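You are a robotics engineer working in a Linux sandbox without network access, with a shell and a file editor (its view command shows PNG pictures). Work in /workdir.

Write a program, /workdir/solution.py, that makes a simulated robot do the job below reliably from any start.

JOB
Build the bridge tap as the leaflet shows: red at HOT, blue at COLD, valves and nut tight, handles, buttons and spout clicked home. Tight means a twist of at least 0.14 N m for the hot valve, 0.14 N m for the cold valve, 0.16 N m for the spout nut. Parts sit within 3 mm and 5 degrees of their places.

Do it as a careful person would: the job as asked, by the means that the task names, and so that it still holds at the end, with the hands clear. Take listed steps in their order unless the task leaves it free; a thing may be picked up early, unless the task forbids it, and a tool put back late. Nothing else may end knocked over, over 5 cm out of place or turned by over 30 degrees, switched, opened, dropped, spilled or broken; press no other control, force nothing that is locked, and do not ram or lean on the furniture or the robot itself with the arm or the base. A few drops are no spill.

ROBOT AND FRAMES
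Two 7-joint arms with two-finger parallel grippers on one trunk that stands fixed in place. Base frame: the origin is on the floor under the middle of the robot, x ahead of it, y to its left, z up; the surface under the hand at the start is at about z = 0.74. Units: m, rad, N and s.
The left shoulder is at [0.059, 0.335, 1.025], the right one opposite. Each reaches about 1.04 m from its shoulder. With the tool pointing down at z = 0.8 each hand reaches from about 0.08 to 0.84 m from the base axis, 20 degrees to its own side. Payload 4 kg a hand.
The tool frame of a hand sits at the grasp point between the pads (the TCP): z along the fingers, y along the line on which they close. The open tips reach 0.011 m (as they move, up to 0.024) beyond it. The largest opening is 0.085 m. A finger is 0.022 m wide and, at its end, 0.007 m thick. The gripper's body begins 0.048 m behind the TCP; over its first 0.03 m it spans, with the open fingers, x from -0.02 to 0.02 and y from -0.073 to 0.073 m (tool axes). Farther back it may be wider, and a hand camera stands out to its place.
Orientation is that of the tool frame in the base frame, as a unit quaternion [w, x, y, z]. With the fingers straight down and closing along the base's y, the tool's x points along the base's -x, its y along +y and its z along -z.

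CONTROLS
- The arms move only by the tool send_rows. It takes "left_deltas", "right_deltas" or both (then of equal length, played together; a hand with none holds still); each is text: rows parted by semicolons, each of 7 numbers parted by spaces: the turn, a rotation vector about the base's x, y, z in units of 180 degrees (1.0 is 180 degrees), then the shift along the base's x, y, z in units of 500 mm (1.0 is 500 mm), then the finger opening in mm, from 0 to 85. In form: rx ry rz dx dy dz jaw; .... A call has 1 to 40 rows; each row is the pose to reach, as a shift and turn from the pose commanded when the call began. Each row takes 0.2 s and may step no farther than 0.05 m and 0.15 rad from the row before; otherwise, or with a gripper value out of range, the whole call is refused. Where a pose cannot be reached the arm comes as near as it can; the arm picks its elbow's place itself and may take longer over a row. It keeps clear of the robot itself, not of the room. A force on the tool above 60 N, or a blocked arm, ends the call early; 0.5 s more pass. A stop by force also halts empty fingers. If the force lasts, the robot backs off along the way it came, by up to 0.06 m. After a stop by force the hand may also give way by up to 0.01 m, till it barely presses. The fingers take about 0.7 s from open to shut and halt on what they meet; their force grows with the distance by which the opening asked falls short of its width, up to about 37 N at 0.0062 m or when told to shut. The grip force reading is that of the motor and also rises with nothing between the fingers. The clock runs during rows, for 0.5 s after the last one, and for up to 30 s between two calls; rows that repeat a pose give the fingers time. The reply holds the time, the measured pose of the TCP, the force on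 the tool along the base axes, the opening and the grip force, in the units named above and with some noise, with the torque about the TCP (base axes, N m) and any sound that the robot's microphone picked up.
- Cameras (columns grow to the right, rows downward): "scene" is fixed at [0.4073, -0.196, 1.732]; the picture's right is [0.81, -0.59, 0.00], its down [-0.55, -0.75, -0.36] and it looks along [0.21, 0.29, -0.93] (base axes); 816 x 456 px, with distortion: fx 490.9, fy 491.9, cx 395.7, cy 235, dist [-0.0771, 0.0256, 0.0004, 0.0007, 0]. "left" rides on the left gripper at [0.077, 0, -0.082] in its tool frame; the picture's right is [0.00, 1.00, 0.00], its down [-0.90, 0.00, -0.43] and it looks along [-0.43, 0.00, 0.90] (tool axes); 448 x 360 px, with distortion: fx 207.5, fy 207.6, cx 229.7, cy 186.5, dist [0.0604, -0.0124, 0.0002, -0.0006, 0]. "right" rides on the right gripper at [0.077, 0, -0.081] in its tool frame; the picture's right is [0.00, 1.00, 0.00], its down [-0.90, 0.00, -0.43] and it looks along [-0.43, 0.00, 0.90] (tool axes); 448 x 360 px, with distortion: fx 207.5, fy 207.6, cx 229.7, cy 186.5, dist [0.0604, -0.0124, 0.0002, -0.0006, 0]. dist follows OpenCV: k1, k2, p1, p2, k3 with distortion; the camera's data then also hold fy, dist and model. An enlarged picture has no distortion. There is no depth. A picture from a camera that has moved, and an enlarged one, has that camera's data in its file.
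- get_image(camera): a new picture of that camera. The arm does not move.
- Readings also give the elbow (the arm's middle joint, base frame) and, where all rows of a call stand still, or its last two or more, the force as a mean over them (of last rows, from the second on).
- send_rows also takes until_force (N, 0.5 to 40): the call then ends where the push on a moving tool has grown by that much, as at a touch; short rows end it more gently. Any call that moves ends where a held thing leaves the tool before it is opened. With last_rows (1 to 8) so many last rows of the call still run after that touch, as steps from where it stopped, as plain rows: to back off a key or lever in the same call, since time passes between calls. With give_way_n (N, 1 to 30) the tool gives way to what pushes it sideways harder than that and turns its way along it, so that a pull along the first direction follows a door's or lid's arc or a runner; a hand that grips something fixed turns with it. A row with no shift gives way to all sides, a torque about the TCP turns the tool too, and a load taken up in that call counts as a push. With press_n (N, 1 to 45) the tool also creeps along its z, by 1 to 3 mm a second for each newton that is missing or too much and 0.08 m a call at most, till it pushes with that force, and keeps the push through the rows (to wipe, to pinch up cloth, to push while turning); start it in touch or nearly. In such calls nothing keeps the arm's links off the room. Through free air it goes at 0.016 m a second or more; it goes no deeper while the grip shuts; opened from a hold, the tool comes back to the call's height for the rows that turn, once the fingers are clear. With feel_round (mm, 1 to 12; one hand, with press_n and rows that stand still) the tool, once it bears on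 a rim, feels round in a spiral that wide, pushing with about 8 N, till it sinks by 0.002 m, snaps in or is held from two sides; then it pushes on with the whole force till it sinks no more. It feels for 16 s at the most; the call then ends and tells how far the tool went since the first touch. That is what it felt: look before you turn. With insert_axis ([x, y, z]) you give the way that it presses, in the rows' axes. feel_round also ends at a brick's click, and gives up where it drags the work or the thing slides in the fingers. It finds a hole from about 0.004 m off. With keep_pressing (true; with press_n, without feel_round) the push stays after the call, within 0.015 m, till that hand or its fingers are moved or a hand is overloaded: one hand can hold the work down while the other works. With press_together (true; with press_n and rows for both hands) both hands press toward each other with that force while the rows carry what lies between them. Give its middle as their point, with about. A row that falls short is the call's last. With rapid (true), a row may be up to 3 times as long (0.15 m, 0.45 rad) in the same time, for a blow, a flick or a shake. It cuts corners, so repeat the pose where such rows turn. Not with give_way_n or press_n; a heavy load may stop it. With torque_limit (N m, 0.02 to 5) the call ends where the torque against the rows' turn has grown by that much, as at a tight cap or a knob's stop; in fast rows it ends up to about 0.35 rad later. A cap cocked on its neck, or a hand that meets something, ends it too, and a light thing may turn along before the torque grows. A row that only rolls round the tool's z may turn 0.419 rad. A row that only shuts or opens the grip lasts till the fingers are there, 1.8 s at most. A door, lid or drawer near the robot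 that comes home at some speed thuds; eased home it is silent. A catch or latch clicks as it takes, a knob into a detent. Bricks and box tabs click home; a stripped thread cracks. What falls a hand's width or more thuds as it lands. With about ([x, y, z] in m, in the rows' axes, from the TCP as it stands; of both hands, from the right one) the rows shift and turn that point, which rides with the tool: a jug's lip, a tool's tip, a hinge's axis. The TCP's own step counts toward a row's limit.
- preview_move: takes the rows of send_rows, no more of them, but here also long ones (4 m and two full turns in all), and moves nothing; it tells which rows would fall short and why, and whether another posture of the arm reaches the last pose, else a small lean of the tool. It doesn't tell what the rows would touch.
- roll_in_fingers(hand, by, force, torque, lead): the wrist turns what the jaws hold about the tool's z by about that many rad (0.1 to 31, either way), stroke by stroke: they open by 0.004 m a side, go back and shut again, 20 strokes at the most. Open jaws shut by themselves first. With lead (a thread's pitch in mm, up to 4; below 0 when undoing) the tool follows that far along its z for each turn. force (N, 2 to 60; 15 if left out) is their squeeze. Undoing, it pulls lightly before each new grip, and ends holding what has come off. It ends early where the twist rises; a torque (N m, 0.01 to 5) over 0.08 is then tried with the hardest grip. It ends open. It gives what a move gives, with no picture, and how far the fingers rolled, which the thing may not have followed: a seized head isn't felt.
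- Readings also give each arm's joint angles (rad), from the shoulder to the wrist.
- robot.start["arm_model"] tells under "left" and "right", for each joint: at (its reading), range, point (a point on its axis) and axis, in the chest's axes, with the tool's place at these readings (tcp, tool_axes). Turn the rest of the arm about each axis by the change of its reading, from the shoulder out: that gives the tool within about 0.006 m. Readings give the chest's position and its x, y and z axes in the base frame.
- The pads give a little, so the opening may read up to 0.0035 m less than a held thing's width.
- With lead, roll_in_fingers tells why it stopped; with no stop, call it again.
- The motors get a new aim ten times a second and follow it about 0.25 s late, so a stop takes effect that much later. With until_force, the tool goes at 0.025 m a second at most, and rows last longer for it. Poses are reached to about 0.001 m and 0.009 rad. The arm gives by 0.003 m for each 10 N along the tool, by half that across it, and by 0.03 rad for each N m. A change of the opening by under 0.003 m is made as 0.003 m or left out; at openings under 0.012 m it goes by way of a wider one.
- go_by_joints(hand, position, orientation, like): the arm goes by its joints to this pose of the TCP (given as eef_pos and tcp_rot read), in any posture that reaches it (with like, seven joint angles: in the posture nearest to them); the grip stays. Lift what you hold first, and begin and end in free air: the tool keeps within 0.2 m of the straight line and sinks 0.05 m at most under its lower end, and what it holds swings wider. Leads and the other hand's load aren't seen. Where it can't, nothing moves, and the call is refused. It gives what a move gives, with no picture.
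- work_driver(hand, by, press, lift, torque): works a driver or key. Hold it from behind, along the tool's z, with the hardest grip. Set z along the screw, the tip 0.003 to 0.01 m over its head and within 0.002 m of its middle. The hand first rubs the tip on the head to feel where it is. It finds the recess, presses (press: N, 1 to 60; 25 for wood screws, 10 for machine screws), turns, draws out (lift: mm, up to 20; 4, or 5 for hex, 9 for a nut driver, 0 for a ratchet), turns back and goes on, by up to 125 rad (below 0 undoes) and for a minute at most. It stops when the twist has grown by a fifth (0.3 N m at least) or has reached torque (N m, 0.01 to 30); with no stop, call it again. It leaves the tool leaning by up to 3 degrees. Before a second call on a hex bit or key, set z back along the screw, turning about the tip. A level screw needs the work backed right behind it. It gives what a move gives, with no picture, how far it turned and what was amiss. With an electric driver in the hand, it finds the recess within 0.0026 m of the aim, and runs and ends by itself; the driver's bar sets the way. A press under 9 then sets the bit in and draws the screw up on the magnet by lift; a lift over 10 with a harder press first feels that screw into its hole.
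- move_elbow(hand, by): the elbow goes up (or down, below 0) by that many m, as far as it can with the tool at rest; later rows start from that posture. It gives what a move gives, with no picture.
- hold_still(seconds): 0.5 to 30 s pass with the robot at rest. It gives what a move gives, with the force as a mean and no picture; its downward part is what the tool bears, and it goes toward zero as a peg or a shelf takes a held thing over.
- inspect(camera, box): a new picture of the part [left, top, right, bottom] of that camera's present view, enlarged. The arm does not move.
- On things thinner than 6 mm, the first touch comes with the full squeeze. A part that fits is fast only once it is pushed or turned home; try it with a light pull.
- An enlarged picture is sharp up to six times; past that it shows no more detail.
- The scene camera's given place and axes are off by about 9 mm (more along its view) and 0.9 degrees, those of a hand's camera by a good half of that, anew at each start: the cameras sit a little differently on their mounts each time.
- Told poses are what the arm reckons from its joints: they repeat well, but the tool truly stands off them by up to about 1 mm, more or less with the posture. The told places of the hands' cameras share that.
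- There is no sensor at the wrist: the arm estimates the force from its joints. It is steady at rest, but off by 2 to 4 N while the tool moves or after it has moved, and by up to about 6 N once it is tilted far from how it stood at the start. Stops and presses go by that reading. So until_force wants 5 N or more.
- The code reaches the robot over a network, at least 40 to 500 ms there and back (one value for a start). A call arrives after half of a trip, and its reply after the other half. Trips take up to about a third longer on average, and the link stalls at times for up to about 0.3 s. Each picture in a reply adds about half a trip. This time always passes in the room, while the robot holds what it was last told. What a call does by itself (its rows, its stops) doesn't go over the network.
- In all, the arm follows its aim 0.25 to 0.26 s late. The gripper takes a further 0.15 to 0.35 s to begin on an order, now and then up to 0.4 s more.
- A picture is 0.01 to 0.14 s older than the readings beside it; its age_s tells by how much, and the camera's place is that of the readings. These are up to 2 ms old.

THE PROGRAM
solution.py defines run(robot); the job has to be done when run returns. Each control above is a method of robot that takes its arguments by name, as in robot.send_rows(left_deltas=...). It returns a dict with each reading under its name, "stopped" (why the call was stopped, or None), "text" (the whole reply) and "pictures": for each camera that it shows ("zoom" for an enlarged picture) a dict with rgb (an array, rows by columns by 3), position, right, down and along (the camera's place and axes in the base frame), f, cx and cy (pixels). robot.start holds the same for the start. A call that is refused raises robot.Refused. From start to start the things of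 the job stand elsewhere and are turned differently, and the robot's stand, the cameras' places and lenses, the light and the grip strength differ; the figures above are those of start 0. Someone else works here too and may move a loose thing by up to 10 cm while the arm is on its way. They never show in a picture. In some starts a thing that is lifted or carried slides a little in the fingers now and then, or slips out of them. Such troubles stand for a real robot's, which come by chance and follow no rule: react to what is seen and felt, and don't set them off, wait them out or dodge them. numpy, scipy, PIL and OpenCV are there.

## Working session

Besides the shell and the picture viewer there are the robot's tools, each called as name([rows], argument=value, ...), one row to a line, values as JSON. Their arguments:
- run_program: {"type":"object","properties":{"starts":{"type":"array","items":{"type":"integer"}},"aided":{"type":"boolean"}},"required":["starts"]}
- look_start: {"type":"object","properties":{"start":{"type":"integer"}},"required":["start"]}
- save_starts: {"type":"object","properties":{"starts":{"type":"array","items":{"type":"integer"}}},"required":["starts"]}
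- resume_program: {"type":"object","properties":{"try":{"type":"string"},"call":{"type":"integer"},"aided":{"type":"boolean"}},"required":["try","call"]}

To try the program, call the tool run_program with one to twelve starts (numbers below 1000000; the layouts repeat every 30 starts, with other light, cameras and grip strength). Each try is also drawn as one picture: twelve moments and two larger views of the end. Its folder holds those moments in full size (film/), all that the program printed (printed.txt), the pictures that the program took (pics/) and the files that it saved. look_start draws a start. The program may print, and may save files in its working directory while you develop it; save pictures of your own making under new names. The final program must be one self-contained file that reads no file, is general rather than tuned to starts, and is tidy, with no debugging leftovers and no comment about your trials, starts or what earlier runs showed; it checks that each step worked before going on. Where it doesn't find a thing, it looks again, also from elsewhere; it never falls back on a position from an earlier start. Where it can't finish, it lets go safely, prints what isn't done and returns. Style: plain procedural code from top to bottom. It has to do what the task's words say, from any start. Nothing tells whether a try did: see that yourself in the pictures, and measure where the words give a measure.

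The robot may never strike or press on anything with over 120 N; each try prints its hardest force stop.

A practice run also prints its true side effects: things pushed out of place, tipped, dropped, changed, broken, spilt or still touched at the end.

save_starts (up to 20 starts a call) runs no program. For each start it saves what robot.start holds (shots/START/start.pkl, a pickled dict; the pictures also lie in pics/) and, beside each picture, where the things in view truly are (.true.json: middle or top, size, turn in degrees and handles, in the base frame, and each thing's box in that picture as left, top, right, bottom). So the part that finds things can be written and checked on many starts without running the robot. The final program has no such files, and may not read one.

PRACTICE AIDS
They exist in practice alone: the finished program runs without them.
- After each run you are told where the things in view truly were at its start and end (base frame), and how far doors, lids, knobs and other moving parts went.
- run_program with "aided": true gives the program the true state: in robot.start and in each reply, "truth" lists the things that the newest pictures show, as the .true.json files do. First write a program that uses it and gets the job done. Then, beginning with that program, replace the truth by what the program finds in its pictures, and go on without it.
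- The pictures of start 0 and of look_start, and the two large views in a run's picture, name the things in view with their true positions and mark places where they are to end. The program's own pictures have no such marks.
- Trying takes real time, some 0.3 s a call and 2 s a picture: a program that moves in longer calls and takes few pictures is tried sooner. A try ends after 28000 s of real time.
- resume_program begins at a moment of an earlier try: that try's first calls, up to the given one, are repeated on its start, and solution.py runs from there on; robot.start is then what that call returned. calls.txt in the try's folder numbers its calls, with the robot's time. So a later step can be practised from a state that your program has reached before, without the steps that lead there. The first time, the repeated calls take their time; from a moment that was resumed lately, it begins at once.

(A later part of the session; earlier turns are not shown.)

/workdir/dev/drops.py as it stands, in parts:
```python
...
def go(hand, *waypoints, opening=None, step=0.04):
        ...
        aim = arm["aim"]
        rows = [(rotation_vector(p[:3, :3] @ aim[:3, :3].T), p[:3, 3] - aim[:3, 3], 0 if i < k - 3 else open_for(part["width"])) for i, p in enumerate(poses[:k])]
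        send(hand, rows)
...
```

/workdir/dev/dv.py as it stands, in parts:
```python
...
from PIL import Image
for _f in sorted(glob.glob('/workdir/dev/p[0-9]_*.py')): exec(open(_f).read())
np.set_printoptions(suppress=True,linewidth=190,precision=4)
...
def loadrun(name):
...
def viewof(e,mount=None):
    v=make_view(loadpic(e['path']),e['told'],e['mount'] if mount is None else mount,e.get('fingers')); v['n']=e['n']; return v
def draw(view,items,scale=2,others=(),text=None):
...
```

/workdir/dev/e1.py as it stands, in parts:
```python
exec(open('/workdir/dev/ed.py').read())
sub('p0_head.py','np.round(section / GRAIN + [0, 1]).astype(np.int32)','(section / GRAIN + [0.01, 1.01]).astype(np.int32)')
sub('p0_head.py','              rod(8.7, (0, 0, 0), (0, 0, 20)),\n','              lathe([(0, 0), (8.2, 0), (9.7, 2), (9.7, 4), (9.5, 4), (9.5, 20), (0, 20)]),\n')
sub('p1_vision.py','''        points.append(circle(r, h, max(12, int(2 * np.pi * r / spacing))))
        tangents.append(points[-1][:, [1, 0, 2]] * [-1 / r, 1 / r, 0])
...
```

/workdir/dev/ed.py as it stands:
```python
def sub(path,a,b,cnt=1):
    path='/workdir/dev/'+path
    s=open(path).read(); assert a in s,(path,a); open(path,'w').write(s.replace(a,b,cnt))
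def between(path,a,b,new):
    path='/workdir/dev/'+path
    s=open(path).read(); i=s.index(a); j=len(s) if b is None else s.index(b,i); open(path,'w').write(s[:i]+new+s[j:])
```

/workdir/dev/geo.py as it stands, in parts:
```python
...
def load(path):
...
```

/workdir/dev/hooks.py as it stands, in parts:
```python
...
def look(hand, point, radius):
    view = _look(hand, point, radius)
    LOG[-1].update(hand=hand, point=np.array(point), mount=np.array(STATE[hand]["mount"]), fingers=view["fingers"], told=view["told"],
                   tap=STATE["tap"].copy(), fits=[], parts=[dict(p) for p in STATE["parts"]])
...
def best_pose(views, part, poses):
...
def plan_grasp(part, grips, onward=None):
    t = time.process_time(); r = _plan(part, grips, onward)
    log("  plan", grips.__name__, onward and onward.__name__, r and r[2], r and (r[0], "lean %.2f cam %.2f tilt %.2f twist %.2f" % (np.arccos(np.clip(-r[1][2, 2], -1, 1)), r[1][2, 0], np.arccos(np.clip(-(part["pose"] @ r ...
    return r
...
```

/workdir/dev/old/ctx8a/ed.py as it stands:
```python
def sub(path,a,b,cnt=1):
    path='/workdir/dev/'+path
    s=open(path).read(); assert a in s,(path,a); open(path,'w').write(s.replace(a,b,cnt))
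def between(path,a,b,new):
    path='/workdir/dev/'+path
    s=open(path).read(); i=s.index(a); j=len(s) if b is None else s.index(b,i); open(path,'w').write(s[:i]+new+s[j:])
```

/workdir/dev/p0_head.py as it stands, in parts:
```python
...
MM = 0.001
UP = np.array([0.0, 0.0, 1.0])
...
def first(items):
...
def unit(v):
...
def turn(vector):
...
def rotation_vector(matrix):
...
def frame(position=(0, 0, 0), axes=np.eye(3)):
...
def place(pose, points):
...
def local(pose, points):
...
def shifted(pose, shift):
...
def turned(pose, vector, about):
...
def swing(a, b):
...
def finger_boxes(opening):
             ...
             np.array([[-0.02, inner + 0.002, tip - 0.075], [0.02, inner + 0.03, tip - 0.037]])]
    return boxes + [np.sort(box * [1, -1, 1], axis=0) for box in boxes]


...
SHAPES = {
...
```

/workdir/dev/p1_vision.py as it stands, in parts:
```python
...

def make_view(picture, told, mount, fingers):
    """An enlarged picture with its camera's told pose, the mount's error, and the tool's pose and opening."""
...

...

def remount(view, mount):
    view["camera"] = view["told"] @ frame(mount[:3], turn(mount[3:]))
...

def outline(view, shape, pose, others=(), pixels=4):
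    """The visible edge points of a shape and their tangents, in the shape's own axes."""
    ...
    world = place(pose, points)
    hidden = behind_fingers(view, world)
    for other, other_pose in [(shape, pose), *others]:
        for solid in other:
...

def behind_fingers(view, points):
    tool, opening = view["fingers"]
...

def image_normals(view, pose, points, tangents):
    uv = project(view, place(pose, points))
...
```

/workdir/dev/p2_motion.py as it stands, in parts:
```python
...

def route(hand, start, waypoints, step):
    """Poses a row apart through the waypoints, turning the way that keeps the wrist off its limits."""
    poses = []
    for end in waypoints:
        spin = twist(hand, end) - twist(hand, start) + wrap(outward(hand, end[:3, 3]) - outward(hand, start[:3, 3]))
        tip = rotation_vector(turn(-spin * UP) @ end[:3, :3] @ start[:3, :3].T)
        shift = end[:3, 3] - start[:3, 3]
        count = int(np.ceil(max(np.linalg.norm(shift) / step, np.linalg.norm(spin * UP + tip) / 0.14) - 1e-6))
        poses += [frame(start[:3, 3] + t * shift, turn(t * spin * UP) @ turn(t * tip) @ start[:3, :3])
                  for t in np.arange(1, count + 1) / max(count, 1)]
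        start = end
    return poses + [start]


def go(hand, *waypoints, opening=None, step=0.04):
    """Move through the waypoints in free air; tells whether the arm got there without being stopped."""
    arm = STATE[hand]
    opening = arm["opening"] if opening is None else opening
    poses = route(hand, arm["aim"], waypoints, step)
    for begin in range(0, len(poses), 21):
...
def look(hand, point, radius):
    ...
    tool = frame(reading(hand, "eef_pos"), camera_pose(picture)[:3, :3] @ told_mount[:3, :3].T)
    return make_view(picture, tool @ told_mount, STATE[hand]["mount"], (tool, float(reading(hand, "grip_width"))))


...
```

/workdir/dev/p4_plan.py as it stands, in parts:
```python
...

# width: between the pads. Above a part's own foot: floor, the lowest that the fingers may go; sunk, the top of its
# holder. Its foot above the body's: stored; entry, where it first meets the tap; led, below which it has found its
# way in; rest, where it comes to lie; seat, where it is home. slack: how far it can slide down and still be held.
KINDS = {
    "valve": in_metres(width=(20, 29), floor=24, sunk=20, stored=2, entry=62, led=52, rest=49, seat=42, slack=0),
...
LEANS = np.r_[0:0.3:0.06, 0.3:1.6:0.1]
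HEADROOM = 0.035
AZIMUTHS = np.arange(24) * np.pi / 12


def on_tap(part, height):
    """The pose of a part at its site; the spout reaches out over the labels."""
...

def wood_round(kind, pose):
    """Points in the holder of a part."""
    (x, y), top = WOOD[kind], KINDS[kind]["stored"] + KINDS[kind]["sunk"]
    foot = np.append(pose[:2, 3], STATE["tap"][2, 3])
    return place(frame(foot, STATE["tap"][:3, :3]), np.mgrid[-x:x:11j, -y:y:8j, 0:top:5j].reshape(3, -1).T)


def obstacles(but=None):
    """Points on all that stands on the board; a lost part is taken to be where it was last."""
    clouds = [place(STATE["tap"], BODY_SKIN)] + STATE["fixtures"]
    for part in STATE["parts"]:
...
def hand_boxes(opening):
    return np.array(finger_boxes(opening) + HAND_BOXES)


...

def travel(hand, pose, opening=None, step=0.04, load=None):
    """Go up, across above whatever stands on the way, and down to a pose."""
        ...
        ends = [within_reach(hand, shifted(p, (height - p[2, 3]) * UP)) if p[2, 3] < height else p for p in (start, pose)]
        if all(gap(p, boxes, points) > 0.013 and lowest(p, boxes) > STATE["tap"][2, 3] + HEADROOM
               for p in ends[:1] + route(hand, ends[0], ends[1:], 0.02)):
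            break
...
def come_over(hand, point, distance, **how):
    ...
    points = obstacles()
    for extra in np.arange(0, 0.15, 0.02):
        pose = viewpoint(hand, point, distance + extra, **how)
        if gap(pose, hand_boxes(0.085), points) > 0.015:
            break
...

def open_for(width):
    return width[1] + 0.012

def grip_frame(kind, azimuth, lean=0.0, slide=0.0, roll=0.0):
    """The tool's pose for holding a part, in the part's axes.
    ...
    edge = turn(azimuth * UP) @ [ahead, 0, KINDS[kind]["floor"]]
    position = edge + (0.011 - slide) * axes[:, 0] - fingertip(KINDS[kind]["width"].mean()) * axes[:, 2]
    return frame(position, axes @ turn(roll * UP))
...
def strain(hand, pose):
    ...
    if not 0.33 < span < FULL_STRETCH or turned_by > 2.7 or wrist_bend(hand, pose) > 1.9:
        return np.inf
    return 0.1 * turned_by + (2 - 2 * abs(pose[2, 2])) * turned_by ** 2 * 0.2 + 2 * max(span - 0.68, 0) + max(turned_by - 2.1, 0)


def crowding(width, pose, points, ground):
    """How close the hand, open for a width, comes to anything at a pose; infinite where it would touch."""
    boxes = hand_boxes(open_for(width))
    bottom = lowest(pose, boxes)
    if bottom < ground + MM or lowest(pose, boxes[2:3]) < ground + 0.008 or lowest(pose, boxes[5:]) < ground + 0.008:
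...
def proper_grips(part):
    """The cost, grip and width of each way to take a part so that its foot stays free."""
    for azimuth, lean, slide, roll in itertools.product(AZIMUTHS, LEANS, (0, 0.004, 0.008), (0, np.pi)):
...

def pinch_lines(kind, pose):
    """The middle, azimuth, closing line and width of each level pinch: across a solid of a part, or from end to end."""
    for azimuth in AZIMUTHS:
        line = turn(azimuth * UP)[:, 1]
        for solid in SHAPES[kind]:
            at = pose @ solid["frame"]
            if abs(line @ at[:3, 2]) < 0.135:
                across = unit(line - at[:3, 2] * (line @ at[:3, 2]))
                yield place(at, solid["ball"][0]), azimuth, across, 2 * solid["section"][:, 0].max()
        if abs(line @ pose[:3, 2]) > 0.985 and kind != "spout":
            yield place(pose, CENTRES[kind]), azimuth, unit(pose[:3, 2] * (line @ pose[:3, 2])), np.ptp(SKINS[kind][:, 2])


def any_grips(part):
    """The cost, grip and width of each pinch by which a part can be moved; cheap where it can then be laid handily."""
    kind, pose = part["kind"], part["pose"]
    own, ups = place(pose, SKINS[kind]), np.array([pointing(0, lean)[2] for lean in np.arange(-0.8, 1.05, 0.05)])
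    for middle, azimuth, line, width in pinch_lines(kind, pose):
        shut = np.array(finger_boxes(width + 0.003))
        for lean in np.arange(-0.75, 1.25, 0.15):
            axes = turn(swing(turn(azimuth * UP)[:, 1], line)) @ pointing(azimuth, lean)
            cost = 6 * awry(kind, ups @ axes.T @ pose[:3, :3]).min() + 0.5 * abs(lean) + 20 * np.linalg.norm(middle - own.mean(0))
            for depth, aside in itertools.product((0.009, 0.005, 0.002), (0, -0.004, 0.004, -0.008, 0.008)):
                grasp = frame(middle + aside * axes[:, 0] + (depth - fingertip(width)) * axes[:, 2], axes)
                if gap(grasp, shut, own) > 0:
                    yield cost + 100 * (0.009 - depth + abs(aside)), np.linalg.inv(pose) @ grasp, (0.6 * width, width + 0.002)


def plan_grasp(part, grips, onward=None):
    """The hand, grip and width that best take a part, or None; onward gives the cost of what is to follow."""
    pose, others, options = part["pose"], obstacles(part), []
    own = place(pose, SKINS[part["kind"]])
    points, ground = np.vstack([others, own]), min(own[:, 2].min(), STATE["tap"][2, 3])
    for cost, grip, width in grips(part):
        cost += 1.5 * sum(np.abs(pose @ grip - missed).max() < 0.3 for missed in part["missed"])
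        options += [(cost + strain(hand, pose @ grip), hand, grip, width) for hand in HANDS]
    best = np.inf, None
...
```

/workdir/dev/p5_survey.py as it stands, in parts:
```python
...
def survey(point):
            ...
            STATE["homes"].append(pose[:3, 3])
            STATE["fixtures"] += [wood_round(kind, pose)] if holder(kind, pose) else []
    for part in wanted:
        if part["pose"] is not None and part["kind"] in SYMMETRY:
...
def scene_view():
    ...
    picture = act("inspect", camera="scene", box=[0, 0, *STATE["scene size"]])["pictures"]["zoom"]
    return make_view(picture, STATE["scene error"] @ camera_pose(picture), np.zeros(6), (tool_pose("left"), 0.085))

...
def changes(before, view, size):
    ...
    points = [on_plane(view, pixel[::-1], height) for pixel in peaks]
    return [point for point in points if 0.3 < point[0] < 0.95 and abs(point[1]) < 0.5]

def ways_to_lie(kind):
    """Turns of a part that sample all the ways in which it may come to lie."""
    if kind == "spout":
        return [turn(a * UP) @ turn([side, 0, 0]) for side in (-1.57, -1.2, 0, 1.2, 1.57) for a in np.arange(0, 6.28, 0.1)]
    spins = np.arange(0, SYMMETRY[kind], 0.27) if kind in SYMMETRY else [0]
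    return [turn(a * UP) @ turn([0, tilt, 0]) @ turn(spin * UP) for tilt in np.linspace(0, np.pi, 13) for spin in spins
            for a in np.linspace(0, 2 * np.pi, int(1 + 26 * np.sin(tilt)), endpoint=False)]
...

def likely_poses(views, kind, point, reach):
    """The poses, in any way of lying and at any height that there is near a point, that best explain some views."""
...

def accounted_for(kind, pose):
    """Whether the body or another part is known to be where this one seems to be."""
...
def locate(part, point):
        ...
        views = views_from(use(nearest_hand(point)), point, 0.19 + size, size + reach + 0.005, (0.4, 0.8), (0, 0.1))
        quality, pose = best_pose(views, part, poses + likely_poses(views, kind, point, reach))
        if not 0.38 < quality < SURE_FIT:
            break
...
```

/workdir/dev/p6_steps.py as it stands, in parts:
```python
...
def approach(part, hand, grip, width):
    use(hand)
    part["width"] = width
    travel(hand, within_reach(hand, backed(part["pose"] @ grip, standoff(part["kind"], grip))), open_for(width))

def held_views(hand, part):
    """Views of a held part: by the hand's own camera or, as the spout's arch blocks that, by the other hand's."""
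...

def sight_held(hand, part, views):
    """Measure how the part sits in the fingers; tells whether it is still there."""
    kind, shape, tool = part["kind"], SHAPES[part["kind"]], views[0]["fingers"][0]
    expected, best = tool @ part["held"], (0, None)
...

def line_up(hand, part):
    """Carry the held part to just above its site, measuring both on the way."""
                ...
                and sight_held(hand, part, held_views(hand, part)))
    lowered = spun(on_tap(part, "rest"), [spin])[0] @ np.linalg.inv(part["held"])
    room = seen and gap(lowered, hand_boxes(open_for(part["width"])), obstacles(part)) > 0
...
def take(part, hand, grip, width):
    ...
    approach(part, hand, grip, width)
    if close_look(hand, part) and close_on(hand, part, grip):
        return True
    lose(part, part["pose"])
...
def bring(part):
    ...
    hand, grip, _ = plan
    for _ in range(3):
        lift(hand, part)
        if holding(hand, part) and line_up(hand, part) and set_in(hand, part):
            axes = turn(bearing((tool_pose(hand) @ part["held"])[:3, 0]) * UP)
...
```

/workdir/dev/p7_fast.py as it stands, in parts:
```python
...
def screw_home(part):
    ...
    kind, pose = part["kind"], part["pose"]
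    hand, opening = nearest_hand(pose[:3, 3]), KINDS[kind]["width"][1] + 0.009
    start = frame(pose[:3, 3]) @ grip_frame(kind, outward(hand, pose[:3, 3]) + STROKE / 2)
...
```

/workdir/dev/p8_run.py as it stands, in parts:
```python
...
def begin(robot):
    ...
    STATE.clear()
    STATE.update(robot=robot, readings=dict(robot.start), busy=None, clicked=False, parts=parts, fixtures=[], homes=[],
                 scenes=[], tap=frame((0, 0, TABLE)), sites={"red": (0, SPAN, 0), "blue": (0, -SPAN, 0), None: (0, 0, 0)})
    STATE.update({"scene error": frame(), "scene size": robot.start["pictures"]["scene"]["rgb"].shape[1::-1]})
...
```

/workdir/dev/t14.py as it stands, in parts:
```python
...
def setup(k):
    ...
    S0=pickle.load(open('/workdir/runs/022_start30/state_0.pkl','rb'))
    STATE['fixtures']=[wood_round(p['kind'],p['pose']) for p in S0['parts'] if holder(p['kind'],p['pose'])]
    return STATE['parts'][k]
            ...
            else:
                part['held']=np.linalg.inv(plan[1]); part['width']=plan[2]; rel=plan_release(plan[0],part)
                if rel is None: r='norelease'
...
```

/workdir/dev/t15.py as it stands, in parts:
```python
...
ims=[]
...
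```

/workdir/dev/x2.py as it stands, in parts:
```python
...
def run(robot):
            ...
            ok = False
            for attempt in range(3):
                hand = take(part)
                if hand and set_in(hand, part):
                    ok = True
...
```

View /workdir/pics/a.png

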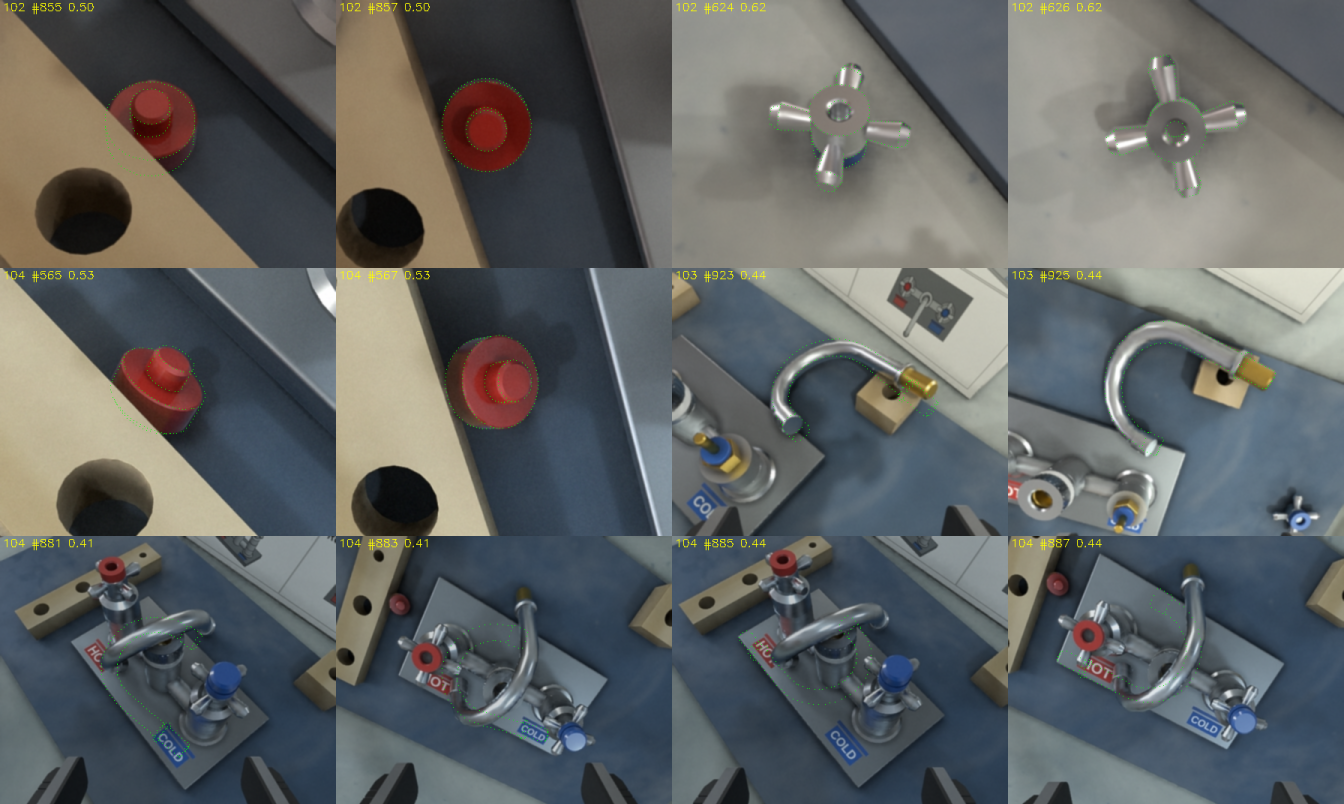

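```bash
cd /workdir
cat > /tmp/e4.py <<'EOF'
exec(open('/workdir/dev/ed.py').read())
P='p1_vision.py'
between(P,'def make_view(','def remount(','''def make_view(picture, told, mount, screens):
    """An enlarged picture with its camera's told pose, the mount's error, and the poses and boxes that hide things."""
    rgb = cv2.GaussianBlur(picture["rgb"].astype(np.float32), (0, 0), 0.8)
    view = {"told": told, "f": picture["f"], "middle": np.array([picture["cx"], picture["cy"]]),
            "rgb": rgb, "image": np.sqrt(rgb + 8), "screens": screens}
    remount(view, mount)
    return view


def shrunk(view, scale):
    """A coarser copy of a view."""
    image = cv2.resize(view["image"], None, fx=scale, fy=scale, interpolation=cv2.INTER_AREA)
    return {"camera": view["camera"], "f": view["f"] * scale, "middle": (view["middle"] + 0.5) * scale - 0.5,
            "image": image, "screens": view["screens"]}


''')
sub(P,'''    hidden = behind_fingers(view, world)
''','''    hidden = np.zeros(len(world), bool)
    for screen, boxes in view["screens"]:
        hidden |= behind_boxes(boxes, screen, view["camera"][:3, 3], world)
''')
between(P,'def behind_fingers(','def image_normals(','')
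sub(P,'def outline(','''def behind_boxes(boxes, pose, eye, points):
    """Which of some points the boxes at a pose hide from an eye."""
    eye, points = local(pose, eye), local(pose, points)
    crossings = (boxes[:, :, None] - eye) / (points - eye + 1e-9)
    enter, leave = crossings.min(1).max(-1), crossings.max(1).min(-1)
    return ((enter < leave) & (enter < 1) & (leave > 0)).any(0)


def outline(''')
P='p0_head.py'
sub(P,'''    return boxes + [np.sort(box * [1, -1, 1], axis=0) for box in boxes]
''','''    return np.array(boxes + [np.sort(box * [1, -1, 1], axis=0) for box in boxes])


def box_points(boxes, spacing):
    """Points that fill some boxes."""
    return np.vstack([np.mgrid[[slice(a, b, int(2 + (b - a) / spacing) * 1j) for a, b in box.T]].reshape(3, -1).T
                      for box in boxes])
''')
P='p2_motion.py'
between(P,'def route(','def go(','''def route(hand, start, waypoints, step):
    """Poses a row apart through the waypoints, within the arm's reach and turning the way that spares the wrist."""
    poses = []
    for end in waypoints:
        spin = twist(hand, end) - twist(hand, start) + wrap(outward(hand, end[:3, 3]) - outward(hand, start[:3, 3]))
        tip = rotation_vector(turn(-spin * UP) @ end[:3, :3] @ start[:3, :3].T)
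        shift = end[:3, 3] - start[:3, 3]
        least = int(np.ceil(max(np.linalg.norm(shift) / step, np.linalg.norm(spin * UP + tip) / 0.14) - 1e-6))
        for count in range(least, 3 * least + 1):
            leg = [frame(start[:3, 3] + t * shift, turn(t * spin * UP) @ turn(t * tip) @ start[:3, :3])
                   for t in np.linspace(0, 1, count + 1)]
            leg[1:-1] = [within_reach(hand, pose) for pose in leg[1:-1]]
            if all(np.linalg.norm(a[:3, 3] - b[:3, 3]) < 0.049 for a, b in zip(leg, leg[1:])):
                break
        poses, start = poses + leg[1:], end
    return poses + [start]


''')
sub(P,'''    return make_view(picture, tool @ told_mount, STATE[hand]["mount"], (tool, float(reading(hand, "grip_width"))))
''','''    screens = [(tool, finger_boxes(reading(hand, "grip_width")))] + STATE["wood"]
    return make_view(picture, tool @ told_mount, STATE[hand]["mount"], screens)
''')
P='p4_plan.py'
sub(P,'''# width: between the pads. Above a part's own foot: floor, the lowest that the fingers may go; sunk, the top of its
# holder. Its foot above the body's: stored; entry, where it first meets the tap; led, below which it has found its
# way in; rest, where it comes to lie; seat, where it is home. slack: how far it can slide down and still be held.
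''','''# jaws: the least and the most opening when it is held, and the opening to take it with. Above a part's own foot:
# floor, the lowest that the fingers may go; sunk, the top of its holder. Its foot above the body's: stored; entry,
# where it first meets the tap; led, below which it has found its way in; rest, where it comes to lie; seat, where
# it is home. slack: how far it can slide down and still be held.
''')
import re
s=open('/workdir/dev/'+P).read()
s=re.sub(r'width=\((\d+), (\d+)\)',lambda m:'jaws=(%s, %s, %d)'%(m.group(1),m.group(2),int(m.group(2))+12),s)
open('/workdir/dev/'+P,'w').write(s)
between(P,'def wood_round(','def obstacles(','''def wood_round(kind, pose):
    """The pose and box of a part's holder."""
    (x, y), top = WOOD[kind], KINDS[kind]["stored"] + KINDS[kind]["sunk"] - 0.5 * MM
    return frame(np.append(pose[:2, 3], STATE["tap"][2, 3]), STATE["tap"][:3, :3]), np.array([[[-x, -y, 0], [x, y, top]]])


''')
sub(P,''' + STATE["fixtures"]''',''' + [place(pose, box_points(boxes, 6 * MM)) for pose, boxes in STATE["wood"]]''')
sub(P,'''    return np.array(finger_boxes(opening) + HAND_BOXES)
''','''    return np.vstack([finger_boxes(opening), HAND_BOXES])
''')
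sub(P,'def travel(','''def fenced_in(pose, boxes):
    """Whether boxes that ride with the tool keep off the board, and off what stands beside and behind the work."""
    points = place(pose, (boxes[:, :1] + LATTICE * (boxes[:, 1:] - boxes[:, :1])).reshape(-1, 3))
    x, y, z = points.T
    over_board = np.all((points[:, :2] > STATE["board"][0]) & (points[:, :2] < STATE["board"][1]), axis=1)
    return not np.any(over_board & (z < STATE["tap"][2, 3]) | (np.abs(y) > SIDE) & (z < SIDE_TOP) | (x > BACK + (z - TABLE) / 2))


def roomy(pose, boxes, points):
    """Whether boxes that ride with the tool are in free air."""
    return lowest(pose, boxes) > STATE["tap"][2, 3] + HEADROOM and fenced_in(pose, boxes) and gap(pose, boxes, points) > 0.013


def travel(''')
sub(P,'''        if all(gap(p, boxes, points) > 0.013 and lowest(p, boxes) > STATE["tap"][2, 3] + HEADROOM
               for p in ends[:1] + route(hand, ends[0], ends[1:], 0.02)):''','''        if all(roomy(p, boxes, points) for p in ends[:1] + route(hand, ends[0], ends[1:], 0.02)):''')
sub(P,'''    for extra in np.arange(0, 0.15, 0.02):
        pose = viewpoint(hand, point, distance + extra, **how)
        if gap(pose, hand_boxes(0.085), points) > 0.015:''','''    for extra in np.arange(0, 0.25, 0.02):
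        pose = viewpoint(hand, point, distance + extra, **how)
        if roomy(pose, hand_boxes(0.085), points):''')
between(P,'def open_for(','def grip_frame(','')
sub(P,'KINDS[kind]["width"].mean()','KINDS[kind]["jaws"][:2].mean()')
sub(P,'''def crowding(width, pose, points, ground):
    """How close the hand, open for a width, comes to anything at a pose; infinite where it would touch."""
    boxes = hand_boxes(open_for(width))
''','''def crowding(jaws, pose, points, ground):
    """How close the open hand comes to anything at a pose; infinite where it would touch."""
    boxes = hand_boxes(jaws[2])
''')
sub(P,'''        return np.inf
    points = points[points[:, 2] > bottom]
''','''        return np.inf
    if not (fenced_in(pose, boxes) and fenced_in(backed(pose, 0.06), boxes)):
        return np.inf
    points = points[points[:, 2] > bottom]
''')
sub(P,'HEADROOM = 0.035\n','''HEADROOM = 0.035
# Low down, the hands keep within the table's sides and short of the leaflet.
SIDE, SIDE_TOP, BACK = 0.405, 0.93, 0.88
LATTICE = np.mgrid[0:1:3j, 0:1:3j, 0:1:4j].reshape(3, -1).T
''')
between(P,'def pinch_lines(','def plan_grasp(','''def pinch_lines(kind, pose):
    """The cost, middle, azimuth, closing line and width of each level pinch.

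    A pinch goes across one of a part's solids, from end to end or, at a cost, slantwise over the whole part.
    """
    own, centre = place(pose, SKINS[kind]), place(pose, CENTRES[kind])
    for azimuth in AZIMUTHS:
        line = turn(azimuth * UP)[:, 1]
        for solid in SHAPES[kind]:
            at = pose @ solid["frame"]
            if abs(line @ at[:3, 2]) < 0.135:
                across = unit(line - at[:3, 2] * (line @ at[:3, 2]))
                yield 0, place(at, solid["ball"][0]), azimuth, across, 2 * solid["section"][:, 0].max()
        spread = ((own - centre) @ line)[np.abs((own - centre) @ np.cross(line, UP)) < 0.012]
        if kind != "spout":
            cost = 0 if abs(line @ pose[:3, 2]) > 0.985 else 4
            yield cost, centre + line * (spread.min() + spread.max()) / 2, azimuth, line, np.ptp(spread)


def any_grips(part):
    """The cost, grip and jaws of each pinch by which a part can be moved; cheap where it can then be laid handily."""
    kind, pose = part["kind"], part["pose"]
    own, ups = place(pose, SKINS[kind]), np.array([pointing(0, lean)[2] for lean in np.arange(-0.8, 1.05, 0.05)])
    for (cost, middle, azimuth, line, width), lean in itertools.product(pinch_lines(kind, pose), np.arange(-0.75, 1.25, 0.15)):
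        axes = turn(swing(turn(azimuth * UP)[:, 1], line)) @ pointing(azimuth, lean)
        cost += 6 * awry(kind, ups @ axes.T @ pose[:3, :3]).min() + 0.5 * abs(lean) + 20 * np.linalg.norm(middle - own.mean(0))
        for depth, aside in itertools.product((0.009, 0.005, 0.002), (0, -0.004, 0.004, -0.008, 0.008)):
            grasp = frame(middle + aside * axes[:, 0] + (depth - fingertip(width)) * axes[:, 2], axes)
            if gap(grasp, finger_boxes(width + 0.003), own) > 0:
                for play in (0.012, 0.006):
                    jaws = 0.5 * width, width + 0.004, width + play
                    yield cost + 100 * (0.021 - depth + abs(aside) - play), np.linalg.inv(pose) @ grasp, jaws


''')
s=open('/workdir/dev/'+P).read()
s=s.replace('["width"]','["jaws"]').replace('hand_boxes(open_for(part["jaws"]))','hand_boxes(part["jaws"][2])').replace('grip and width','grip and jaws')
i=s.index('def plan_grasp('); s=s[:i]+s[i:].replace('width','jaws')
open('/workdir/dev/'+P,'w').write(s)
P='p5_survey.py'
sub(P,'''            STATE["fixtures"] += [wood_round(kind, pose)] if holder(kind, pose) else []
''','''            STATE["wood"] += [wood_round(kind, pose)] if holder(kind, pose) else []
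            STATE["board"] = np.min(STATE["homes"], 0)[:2] - 0.06, np.max(STATE["homes"], 0)[:2] + 0.06
''')
sub(P,'np.zeros(6), (tool_pose("left"), 0.085))','np.zeros(6), [])')
sub(P,'if 0.3 < point[0] < 0.95 and abs(point[1]) < 0.5]','if 0.28 < point[0] < BACK + 0.02 and abs(point[1]) < SIDE]')
sub(P,'''    if kind == "spout":
        return [turn(a * UP) @ turn([side, 0, 0]) for side in (-1.57, -1.2, 0, 1.2, 1.57) for a in np.arange(0, 6.28, 0.1)]
    spins = np.arange(0, SYMMETRY[kind], 0.27) if kind in SYMMETRY else [0]
''','''    spins = AZIMUTHS[AZIMUTHS < SYMMETRY.get(kind, 0.1) - 0.01]
''')
between(P,'def likely_poses(','def accounted_for(','''def best_shifts(views, kind, centre, poses, reach, step):
    """The best score and shift of each of some poses, which all lie about a centre; the best first."""
    coarse = [shrunk(view, min(local(view["camera"], centre)[2] / view["f"] / step, 1)) for view in views]
    shifts = np.moveaxis(np.mgrid[-reach:reach:step, -reach:reach:step, -0.015:0.016:min(1.5 * step, 0.005)], 0, -1)
    shifts = shifts.reshape(len(shifts), -1, 3)
    pixels = np.array([project(view, centre + shifts) - project(view, centre) for view in coarse])
    return sorted((search_together(coarse, SHAPES[kind], pose, shifts, pixels) for pose in poses), key=first, reverse=True)


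def likely_poses(views, kind, point, reach):
    """The poses, in any way of lying and at any height that there is near a point, that best explain some views."""
    points, ground, step, found = obstacles(), STATE["tap"][2, 3], SIZES[kind] / 22, []
    near = points[np.linalg.norm((points - point)[:, :2], axis=1) < reach + 0.01, 2] - ground
    # The spout is too long to lie on top of anything.
    for level in ground + np.arange(0.002, min(near.max(initial=0), 0.11 * (kind != "spout")) + 0.015, 0.03):
        poses = [frame(np.append((point - axes @ CENTRES[kind])[:2], level - (SKINS[kind] @ axes[2]).min()), axes)
                 for axes in ways_to_lie(kind)]
        found += best_shifts(views, kind, np.append(point[:2], level + CENTRES[kind][2] / 2), poses, reach, step)
    found.sort(key=first, reverse=True)
    poses = [pose for _, pose in found if pose[2, 2] > 0.95][:6] + [pose for _, pose in found if pose[2, 2] <= 0.95][:40]
    if kind == "spout":
        for size in (0.12, 0.06):
            turns = size * (np.mgrid[-1:2, -1:2, -1:2].reshape(3, -1).T)
            nearby = [(centre_of(kind, pose), [turned(pose, by, centre_of(kind, pose)) for by in turns]) for pose in poses]
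            found = [best_shifts(views, kind, centre, around, 0.01, 0.002)[0] for centre, around in nearby]
            poses = [pose for _, pose in sorted(found, key=first, reverse=True)[:12]]
    return poses


''')
P='p6_steps.py'
s=open('/workdir/dev/'+P).read()
s=s.replace('open_for(part["width"])','part["jaws"][2]').replace('open_for(width)','jaws[2]').replace('["width"]','["jaws"]').replace('grip, width)','grip, jaws)').replace('] = width','] = jaws')
open('/workdir/dev/'+P,'w').write(s)
between(P,'def held_views(','def sight_held(','''def own_view(hand, part):
    kind = part["kind"]
    return [look(hand, place(tool_pose(hand) @ part["held"], middle_seen(kind)), max(0.036, 0.7 * SIZES[kind]))]


def watched_views(hand, part):
    """Views, by the other hand's camera, of a held part and the site under it."""
    kind, tool, (shape, site) = part["kind"], tool_pose(hand), built_at(part["side"])
    points = np.vstack([place(tool @ part["held"], SKINS[kind]), place(site, middle_of(shape) + circle(0.02, -0.02, 8))])
    middle = (points.min(0) + points.max(0)) / 2
    radius = np.linalg.norm(points - middle, axis=1).max() + 0.01
    views = views_from(other_hand(hand), middle, 0.19 + radius / 2, radius, *SIDE_VIEWS)
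    park(other_hand(hand))
    return [dict(view, screens=[(tool, hand_boxes(reading(hand, "grip_width")))] + view["screens"]) for view in views]


''')
sub(P,'views[0]["fingers"][0]','views[0]["screens"][0][0]')
between(P,'def line_up(','    lowered = ','''def line_up(hand, part, watched):
    """Carry the held part to just above its site, measuring both on the way.

    The other hand watches if asked to, and where the hand's own camera can't see past the part.
    """
    spin = best_delivery(hand, part, np.linalg.inv(part["held"]), obstacles(part))[1]
    near, (shape, site) = hover_pose(part, spin, 0.025), built_at(part["side"])
    if watched or part["kind"] == "spout" or -near[2, 2] < np.cos(0.6):
        travel(hand, hover_pose(part, spin, KINDS[part["kind"]]["slack"] + 0.016), step=0.035, load=part)
        views = holding(hand, part) and watched_views(hand, part)
        seen = views and sight_held(hand, part, views) and sight_site(hand, part, views)
    else:
        travel(hand, within_reach(hand, shifted(near, turn(heading(near) * UP) @ [-0.045, 0, 0])), step=0.035, load=part)
        seen = (holding(hand, part) and sight_held(hand, part, own_view(hand, part))
                and sight_site(hand, part, [look(hand, place(site, middle_of(shape)), 0.04)])
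                and go(hand, hover_pose(part, spin, 0.012), hover_pose(part, spin, 0.008), step=0.025)
                and sight_held(hand, part, own_view(hand, part)))
''')
sub(P,'''    for _ in range(3):
        lift(hand, part)
        if holding(hand, part) and line_up(hand, part) and''','''    for attempt in range(3):
        lift(hand, part)
        if holding(hand, part) and line_up(hand, part, watched=attempt == 1) and''')
sub(P,'''    if close_look(hand, part) and close_on(hand, part, grip):
''','''    found_twice = part["last"] is not None and np.linalg.norm(centre_of(part["kind"], part["pose"] - part["last"])) < 0.003
    if (close_look(hand, part) or found_twice) and close_on(hand, part, grip):
''')
sub('p7_fast.py','KINDS[kind]["width"][1]','KINDS[kind]["jaws"][1]')
sub('p8_run.py','''parts=parts, fixtures=[], homes=[],
                 scenes=[], ''','''parts=parts, wood=[], homes=[],
                 board=np.zeros((2, 2)), scenes=[], ''')
sub('hooks.py','fingers=view["fingers"]','screens=view["screens"]')
sub('hooks.py','r and r[2],','r and np.round(r[2], 3),')
sub('drops.py','open_for(part["width"])','part["jaws"][2]')
sub('dv.py',"e.get('fingers'))","e['screens'] if 'screens' in e else [(e['fingers'][0],finger_boxes(e['fingers'][1]))]+STATE.get('wood',[]))")
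sub('t14.py',"STATE['fixtures']=","STATE['board']=np.min(STATE['homes'],0)[:2]-0.06,np.max(STATE['homes'],0)[:2]+0.06; STATE['wood']=")
sub('t14.py',"part['width']","part['jaws']")
EOF
python3 /tmp/e4.py && dev/build.sh dev/hooks.py; grep -n '"width"\|open_for\|"fingers"\|held_views' dev/p*.py
cat > dev/t16.py <<'EOF'
"""refit / redo logged locate rounds: t16.py refit|redo kinds run..."""
exec(open('/workdir/dev/dv.py').read())
NAMES={"shroud":"valve shroud","ring":"bearing ring","nut":"spout nut","spout":"swivel spout"}
mode,kinds=sys.argv[1],sys.argv[2].split(',')
for run in sys.argv[3:]:
    d=loadrun(run); STATE.clear(); STATE.update(d['state']); S0=pickle.load(open('/workdir/runs/%s/state_0.pkl'%run,'rb'))
    STATE['tap']=S0['tap']; STATE['wood']=[wood_round(p['kind'],p['pose']) for p in S0['parts'] if p['pose'] is not None and holder(p['kind'],p['pose'])]
    L=[e for e in d['looks'] if 'locate' in e['tag']]; truth={}
    for a,b in zip(L[::2],L[1::2]):
        f=[f for f in b['fits'] if f[0]=='best_pose']
        if not f or (f[0][1] not in kinds and kinds!=['all']): continue
        _,kind,q,pose=f[0]; STATE['parts']=b['parts']; STATE['tap']=b['tap']
        part=next(p for p in b['parts'] if p['kind']==kind and p['pose'] is None and not p['fitted'])
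        ts=[t for e in (a,b) for t in e['truth'] if t['name']==NAMES.get(kind) or (kind not in NAMES and t['name']=={'red':'hot ','blue':'cold '}[part['side']]+kind)]
        def err(p):
            c=place(p,SKINS[kind]); cs=[centre_of(kind,p),(c.min(0)+c.max(0))/2]
            return min([(np.linalg.norm(x-t['centre'])*1e3,abs(np.degrees(np.arccos(np.clip(p[2,2],-1,1)))-t['tilt'])) for t in ts for x in cs],default=(999,0))
        views=[viewof(a),viewof(b)]
        if mode=='refit': q2,p2=best_pose(views,part,[pose])
        else:
            if not ts or min(np.linalg.norm(np.array(t['centre'][:2])-b['point'][:2]) for t in ts)>0.03+0.4*SIZES[kind]: continue
            t0=time.time(); q2,p2=best_pose(views,part,likely_poses(views,kind,b['point'],0.03+0.4*SIZES[kind]))
        print(run[-3:],b['n'],kind,'%.2f %.0f %.0f'%(q,*err(pose)),'%.2f %.0f %.0f'%(q2,*(err(p2) if p2 is not None else (999,0))),'' if mode=='refit' else '%.0fs'%(time.time()-t0),flush=True)
EOF
(python3 dev/t16.py refit all 023_start100 023_start101 023_start102 > /tmp/r1.txt 2>&1 &); python3 dev/t16.py refit all 023_start103 023_start104 023_start105 > /tmp/r2.txt 2>&1; sleep 45; cat /tmp/r1.txt /tmp/r2.txt | python3 -c "
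import sys,collections,numpy as np
R=collections.defaultdict(list)
for l in sys.stdin:
    w=l.split()
    if len(w)!=9: print(l.strip()); continue
    R[w[2],float(w[7])<(12 if w[2]=='spout' else 5) and (float(w[8])<15 or w[2]=='ring')].append((float(w[3]),float(w[6])))
for k in sorted(R):
    a=np.array(R[k]); s=np.sort(a[:,1]); print(k,len(a),'mean %.2f->%.2f'%tuple(a.mean(0)),s[:7] if k[1] else s[::-1][:7])
"
```

```text
1855 solution.py
('button', False) 70 mean 0.33->0.33 [0.76 0.73 0.68 0.61 0.58 0.58 0.54]
('button', True) 58 mean 0.69->0.71 [0.55 0.57 0.58 0.59 0.59 0.6  0.61]
('handle', False) 14 mean 0.30->0.19 [0.39 0.38 0.34 0.34 0.25 0.25 0.23]
('handle', True) 19 mean 0.67->0.67 [0.49 0.54 0.54 0.6  0.62 0.63 0.67]
('nut', False) 17 mean 0.41->0.41 [0.52 0.51 0.48 0.47 0.47 0.44 0.43]
('nut', True) 7 mean 0.80->0.80 [0.7  0.73 0.75 0.8  0.88 0.88 0.88]
('ring', True) 7 mean 0.77->0.77 [0.62 0.66 0.75 0.81 0.82 0.86 0.87]
('shroud', False) 71 mean 0.42->0.41 [0.69 0.62 0.62 0.61 0.58 0.58 0.57]
('shroud', True) 22 mean 0.72->0.72 [0.58 0.59 0.6  0.6  0.61 0.61 0.61]
('spout', False) 18 mean 0.39->0.38 [0.53 0.47 0.46 0.46 0.45 0.43 0.43]
('spout', True) 34 mean 0.66->0.66 [0.51 0.52 0.54 0.56 0.56 0.57 0.57]
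('valve', False) 6 mean 0.39->0.31 [0.41 0.4  0.4  0.35 0.3  0.  ]
('valve', True) 34 mean 0.70->0.70 [0.49 0.58 0.59 0.59 0.59 0.62 0.62]
```

```bash
cd /workdir; cat /tmp/r1.txt /tmp/r2.txt | awk '$7>=0.5 && ($8>=5 || $9>=15) && $3!="spout" && $3!="ring" {printf "%s#%s %s %s/%s/%s; ", $1,$2,$3,$7,$8,$9}'; echo; (timeout 570 python3 dev/t16.py redo spout 023_start103 023_start102 > /tmp/r3.txt 2>&1 &); timeout 570 python3 dev/t16.py redo spout 023_start104 023_start105 023_start100 > /tmp/r4.txt 2>&1; cat /tmp/r3.txt /tmp/r4.txt
```

```text
100#370 shroud 0.58/5/1; 100#383 shroud 0.56/440/9; 102#289 shroud 0.57/377/93; 102#326 shroud 0.57/278/86; 102#330 shroud 0.51/295/82; 102#507 nut 0.52/156/82; 102#527 nut 0.51/255/91; 102#952 button 0.54/581/94; 103#317 shroud 0.62/6/1; 103#321 shroud 0.58/7/0; 103#365 shroud 0.61/6/0; 103#369 shroud 0.62/6/0; 103#406 shroud 0.69/5/0; 103#410 shroud 0.51/7/1; 103#460 shroud 0.50/179/10; 103#830 button 0.73/5/0; 105#802 button 0.68/41/91; 105#806 button 0.54/41/91; 105#822 button 0.58/40/92; 105#842 button 0.61/40/92; 105#846 button 0.58/40/91; 105#864 button 0.76/424/47; 
103 921 spout 0.44 16 27 0.48 42 44 52s
103 925 spout 0.44 10 17 0.75 1 0 52s
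102 1048 spout 0.70 2 1 0.40 13 9 54s
102 1066 spout 0.72 2 0 0.73 2 0 51s
102 1085 spout 0.70 2 1 0.51 2 7 50s
102 1104 spout 0.68 1 1 0.41 9 15 46s
102 1124 spout 0.62 4 3 0.39 14 15 48s
102 1128 spout 0.73 1 1 0.72 1 1 47s
104 883 spout 0.41 34 49 0.44 52 74 52s
104 887 spout 0.44 43 51 0.49 80 76 53s
104 899 spout 0.43 39 47 0.42 55 75 54s
105 924 spout 0.50 7 16 0.67 1 1 54s
105 928 spout 0.73 2 1 0.73 2 1 49s
105 943 spout 0.70 1 1 0.71 1 1 48s
105 947 spout 0.74 1 1 0.73 1 1 47s
100 721 spout 0.57 6 0 0.45 22 15 50s
100 725 spout 0.72 1 0 0.46 45 6 50s
100 740 spout 0.68 6 6 0.43 66 9 51s
100 744 spout 0.77 1 0 0.39 49 6 48s
```

```bash
cd /workdir; cat > /tmp/e5.py <<'EOF'
exec(open('/workdir/dev/ed.py').read())
P='p5_survey.py'
between(P,'def best_shifts(','def accounted_for(','''def likely_poses(views, kind, point, reach):
    """The poses, in any way of lying and at any height that there is near a point, that best explain some views."""
    shape, points, ground = SHAPES[kind], obstacles(), STATE["tap"][2, 3]
    near = points[np.linalg.norm((points - point)[:, :2], axis=1) < reach + 0.01, 2] - ground
    step = SIZES[kind] / 22
    coarse = [shrunk(view, min(local(view["camera"], point)[2] / view["f"] / step, 1)) for view in views]
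    shifts = np.moveaxis(np.mgrid[-reach:reach:step, -reach:reach:step, -0.015:0.016:1.5 * step], 0, -1)
    shifts = shifts.reshape(len(shifts), -1, 3)
    found = []
    for level in ground + np.arange(0.002, min(near.max(initial=0), 0.11) + 0.015, 0.03):
        centre = np.append(point[:2], level + CENTRES[kind][2])
        pixels = np.array([project(view, centre + shifts) - project(view, centre) for view in coarse])
        for axes in ways_to_lie(kind):
            foot = np.append((point - axes @ CENTRES[kind])[:2], level - (SKINS[kind] @ axes[2]).min())
            found.append(search_together(coarse, shape, frame(foot, axes), shifts, pixels))
    found.sort(key=first, reverse=True)
    upright = [pose for _, pose in found if pose[2, 2] > 0.95]
    return upright[:6] + [pose for _, pose in found if pose[2, 2] <= 0.95][:40]


def tube_scores(views, axes, centres):
    """How well the spout's middle line runs along the streaks in some views, for many turns and centres."""
    line, total = centres[:, None] + (TUBE - CENTRES["spout"]) @ axes.transpose(0, 2, 1), 0
    for view in views:
        uv = project(view, line)
        along, uv = np.diff(uv, axis=1), (uv[:, 1:] + uv[:, :-1]) / 2
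        channels = np.round(np.arctan2(along[..., 0], -along[..., 1]) * 12 / np.pi).astype(int) % 12
        u, v = np.moveaxis(np.clip(np.round(uv), 0, np.array(view["streaks"].shape[:0:-1]) - 1).astype(int), -1, 0)
        total = total + (view["streaks"][channels, v, u] * in_picture(view, uv)).mean(1)
    return total


def likely_spouts(views, point, reach):
    """Poses of the spout near a point: the best of very many, each bettered by ever smaller trial steps."""
    views = [shrunk(view, min(local(view["camera"], point)[2] / view["f"] / (1.2 * MM), 1)) for view in views]
    for view in views:
        view["streaks"] = np.array([cv2.GaussianBlur(edges, (0, 0), 4) for edges in edge_maps(view)])
    turns = np.array(ways_to_lie("spout"))
    heights = STATE["tap"][2, 3] + 0.012 - ((TUBE - CENTRES["spout"]) @ turns[:, 2].T).min(0)
    found = []
    for shift in np.mgrid[-reach:reach:0.012, -reach:reach:0.012].reshape(2, -1).T:
        centres = np.c_[np.tile(point[:2] + shift, (len(turns), 1)), heights]
        scores = tube_scores(views, turns, centres)
        found += [(scores[k], turns[k], centres[k]) for k in np.argsort(scores)[-3:]]
    chance = np.random.default_rng(0)
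    for size, keep in ((1, 200), (0.7, 100), (0.5, 60), (0.3, 40), (0.2, 30), (0.1, 20)):
        found = sorted(found, key=first, reverse=True)[:keep]
        for k, (_, axes, centre) in enumerate(found):
            steps = size * chance.normal(size=(400, 6)) * (np.arange(400) > 0)[:, None]
            turns, centres = turn(0.13 * steps[:, :3]) @ axes, centre + 0.007 * steps[:, 3:]
            found[k] = max(zip(tube_scores(views, turns, centres), turns, centres), key=first)
    return [frame(centre - axes @ CENTRES["spout"], axes) for _, axes, centre in found]


''')
sub(P,'''        quality, pose = best_pose(views, part, poses + likely_poses(views, kind, point, reach))
''','''        poses += likely_spouts(views, point, reach) if kind == "spout" else likely_poses(views, kind, point, reach)
        quality, pose = best_pose(views, part, poses)
''')
sub('p0_head.py','SPOKE = ','TUBE = np.array([(0, 0, z) for z in range(0, 85, 15)] + ARCH + [(110, 0, 71.5)]) * MM\nSPOKE = ')
sub('t16.py',"likely_poses(views,kind,b['point'],0.03+0.4*SIZES[kind]))","likely_spouts(views,b['point'],0.03+0.4*SIZES[kind]) if kind=='spout' else likely_poses(views,kind,b['point'],0.03+0.4*SIZES[kind]))")
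EOF
python3 /tmp/e5.py; (timeout 570 python3 dev/t16.py redo spout 023_start103 023_start102 023_start101 > /tmp/r3.txt 2>&1 &); timeout 570 python3 dev/t16.py redo spout 023_start104 023_start105 023_start100 > /tmp/r4.txt 2>&1; sleep 40; cat /tmp/r3.txt /tmp/r4.txt | sed 's/ spout//' | paste - - 
```

```text
103 921 0.44 16 27 0.73 1 0 6s	103 925 0.44 10 17 0.74 1 1 7s
102 1048 0.70 2 1 0.51 7 3 8s	102 1066 0.72 2 0 0.73 1 0 7s
102 1085 0.70 2 1 0.70 2 1 8s	102 1104 0.68 1 1 0.68 1 1 7s
102 1124 0.62 4 3 0.68 1 1 7s	102 1128 0.73 1 1 0.73 1 0 5s
101 787 0.66 3 1 0.66 3 0 8s	101 791 0.71 4 0 0.72 2 1 6s
101 806 0.69 1 1 0.67 4 1 7s	101 810 0.68 3 0 0.67 3 0 7s
101 825 0.70 2 0 0.69 3 1 7s	101 829 0.68 2 0 0.69 2 0 7s
101 851 0.56 3 10 0.58 4 0 7s	101 855 0.66 1 1 0.61 3 3 7s
101 901 0.58 2 1 0.59 2 4 7s	104 883 0.41 34 49 0.76 1 1 6s
104 887 0.44 43 51 0.74 1 0 7s	104 899 0.43 39 47 0.58 8 6 7s
105 924 0.50 7 16 0.68 1 0 7s	105 928 0.73 2 1 0.73 2 1 4s
105 943 0.70 1 1 0.70 1 1 7s	105 947 0.74 1 1 0.73 1 1 5s
100 721 0.57 6 0 0.75 1 0 6s	100 725 0.72 1 0 0.72 1 0 7s
100 740 0.68 6 6 0.73 1 0 6s	100 744 0.77 1 0 0.78 1 0 5s
100 762 0.67 2 2 0.59 6 3 7s	100 766 0.65 1 0 0.65 1 0 7s
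```

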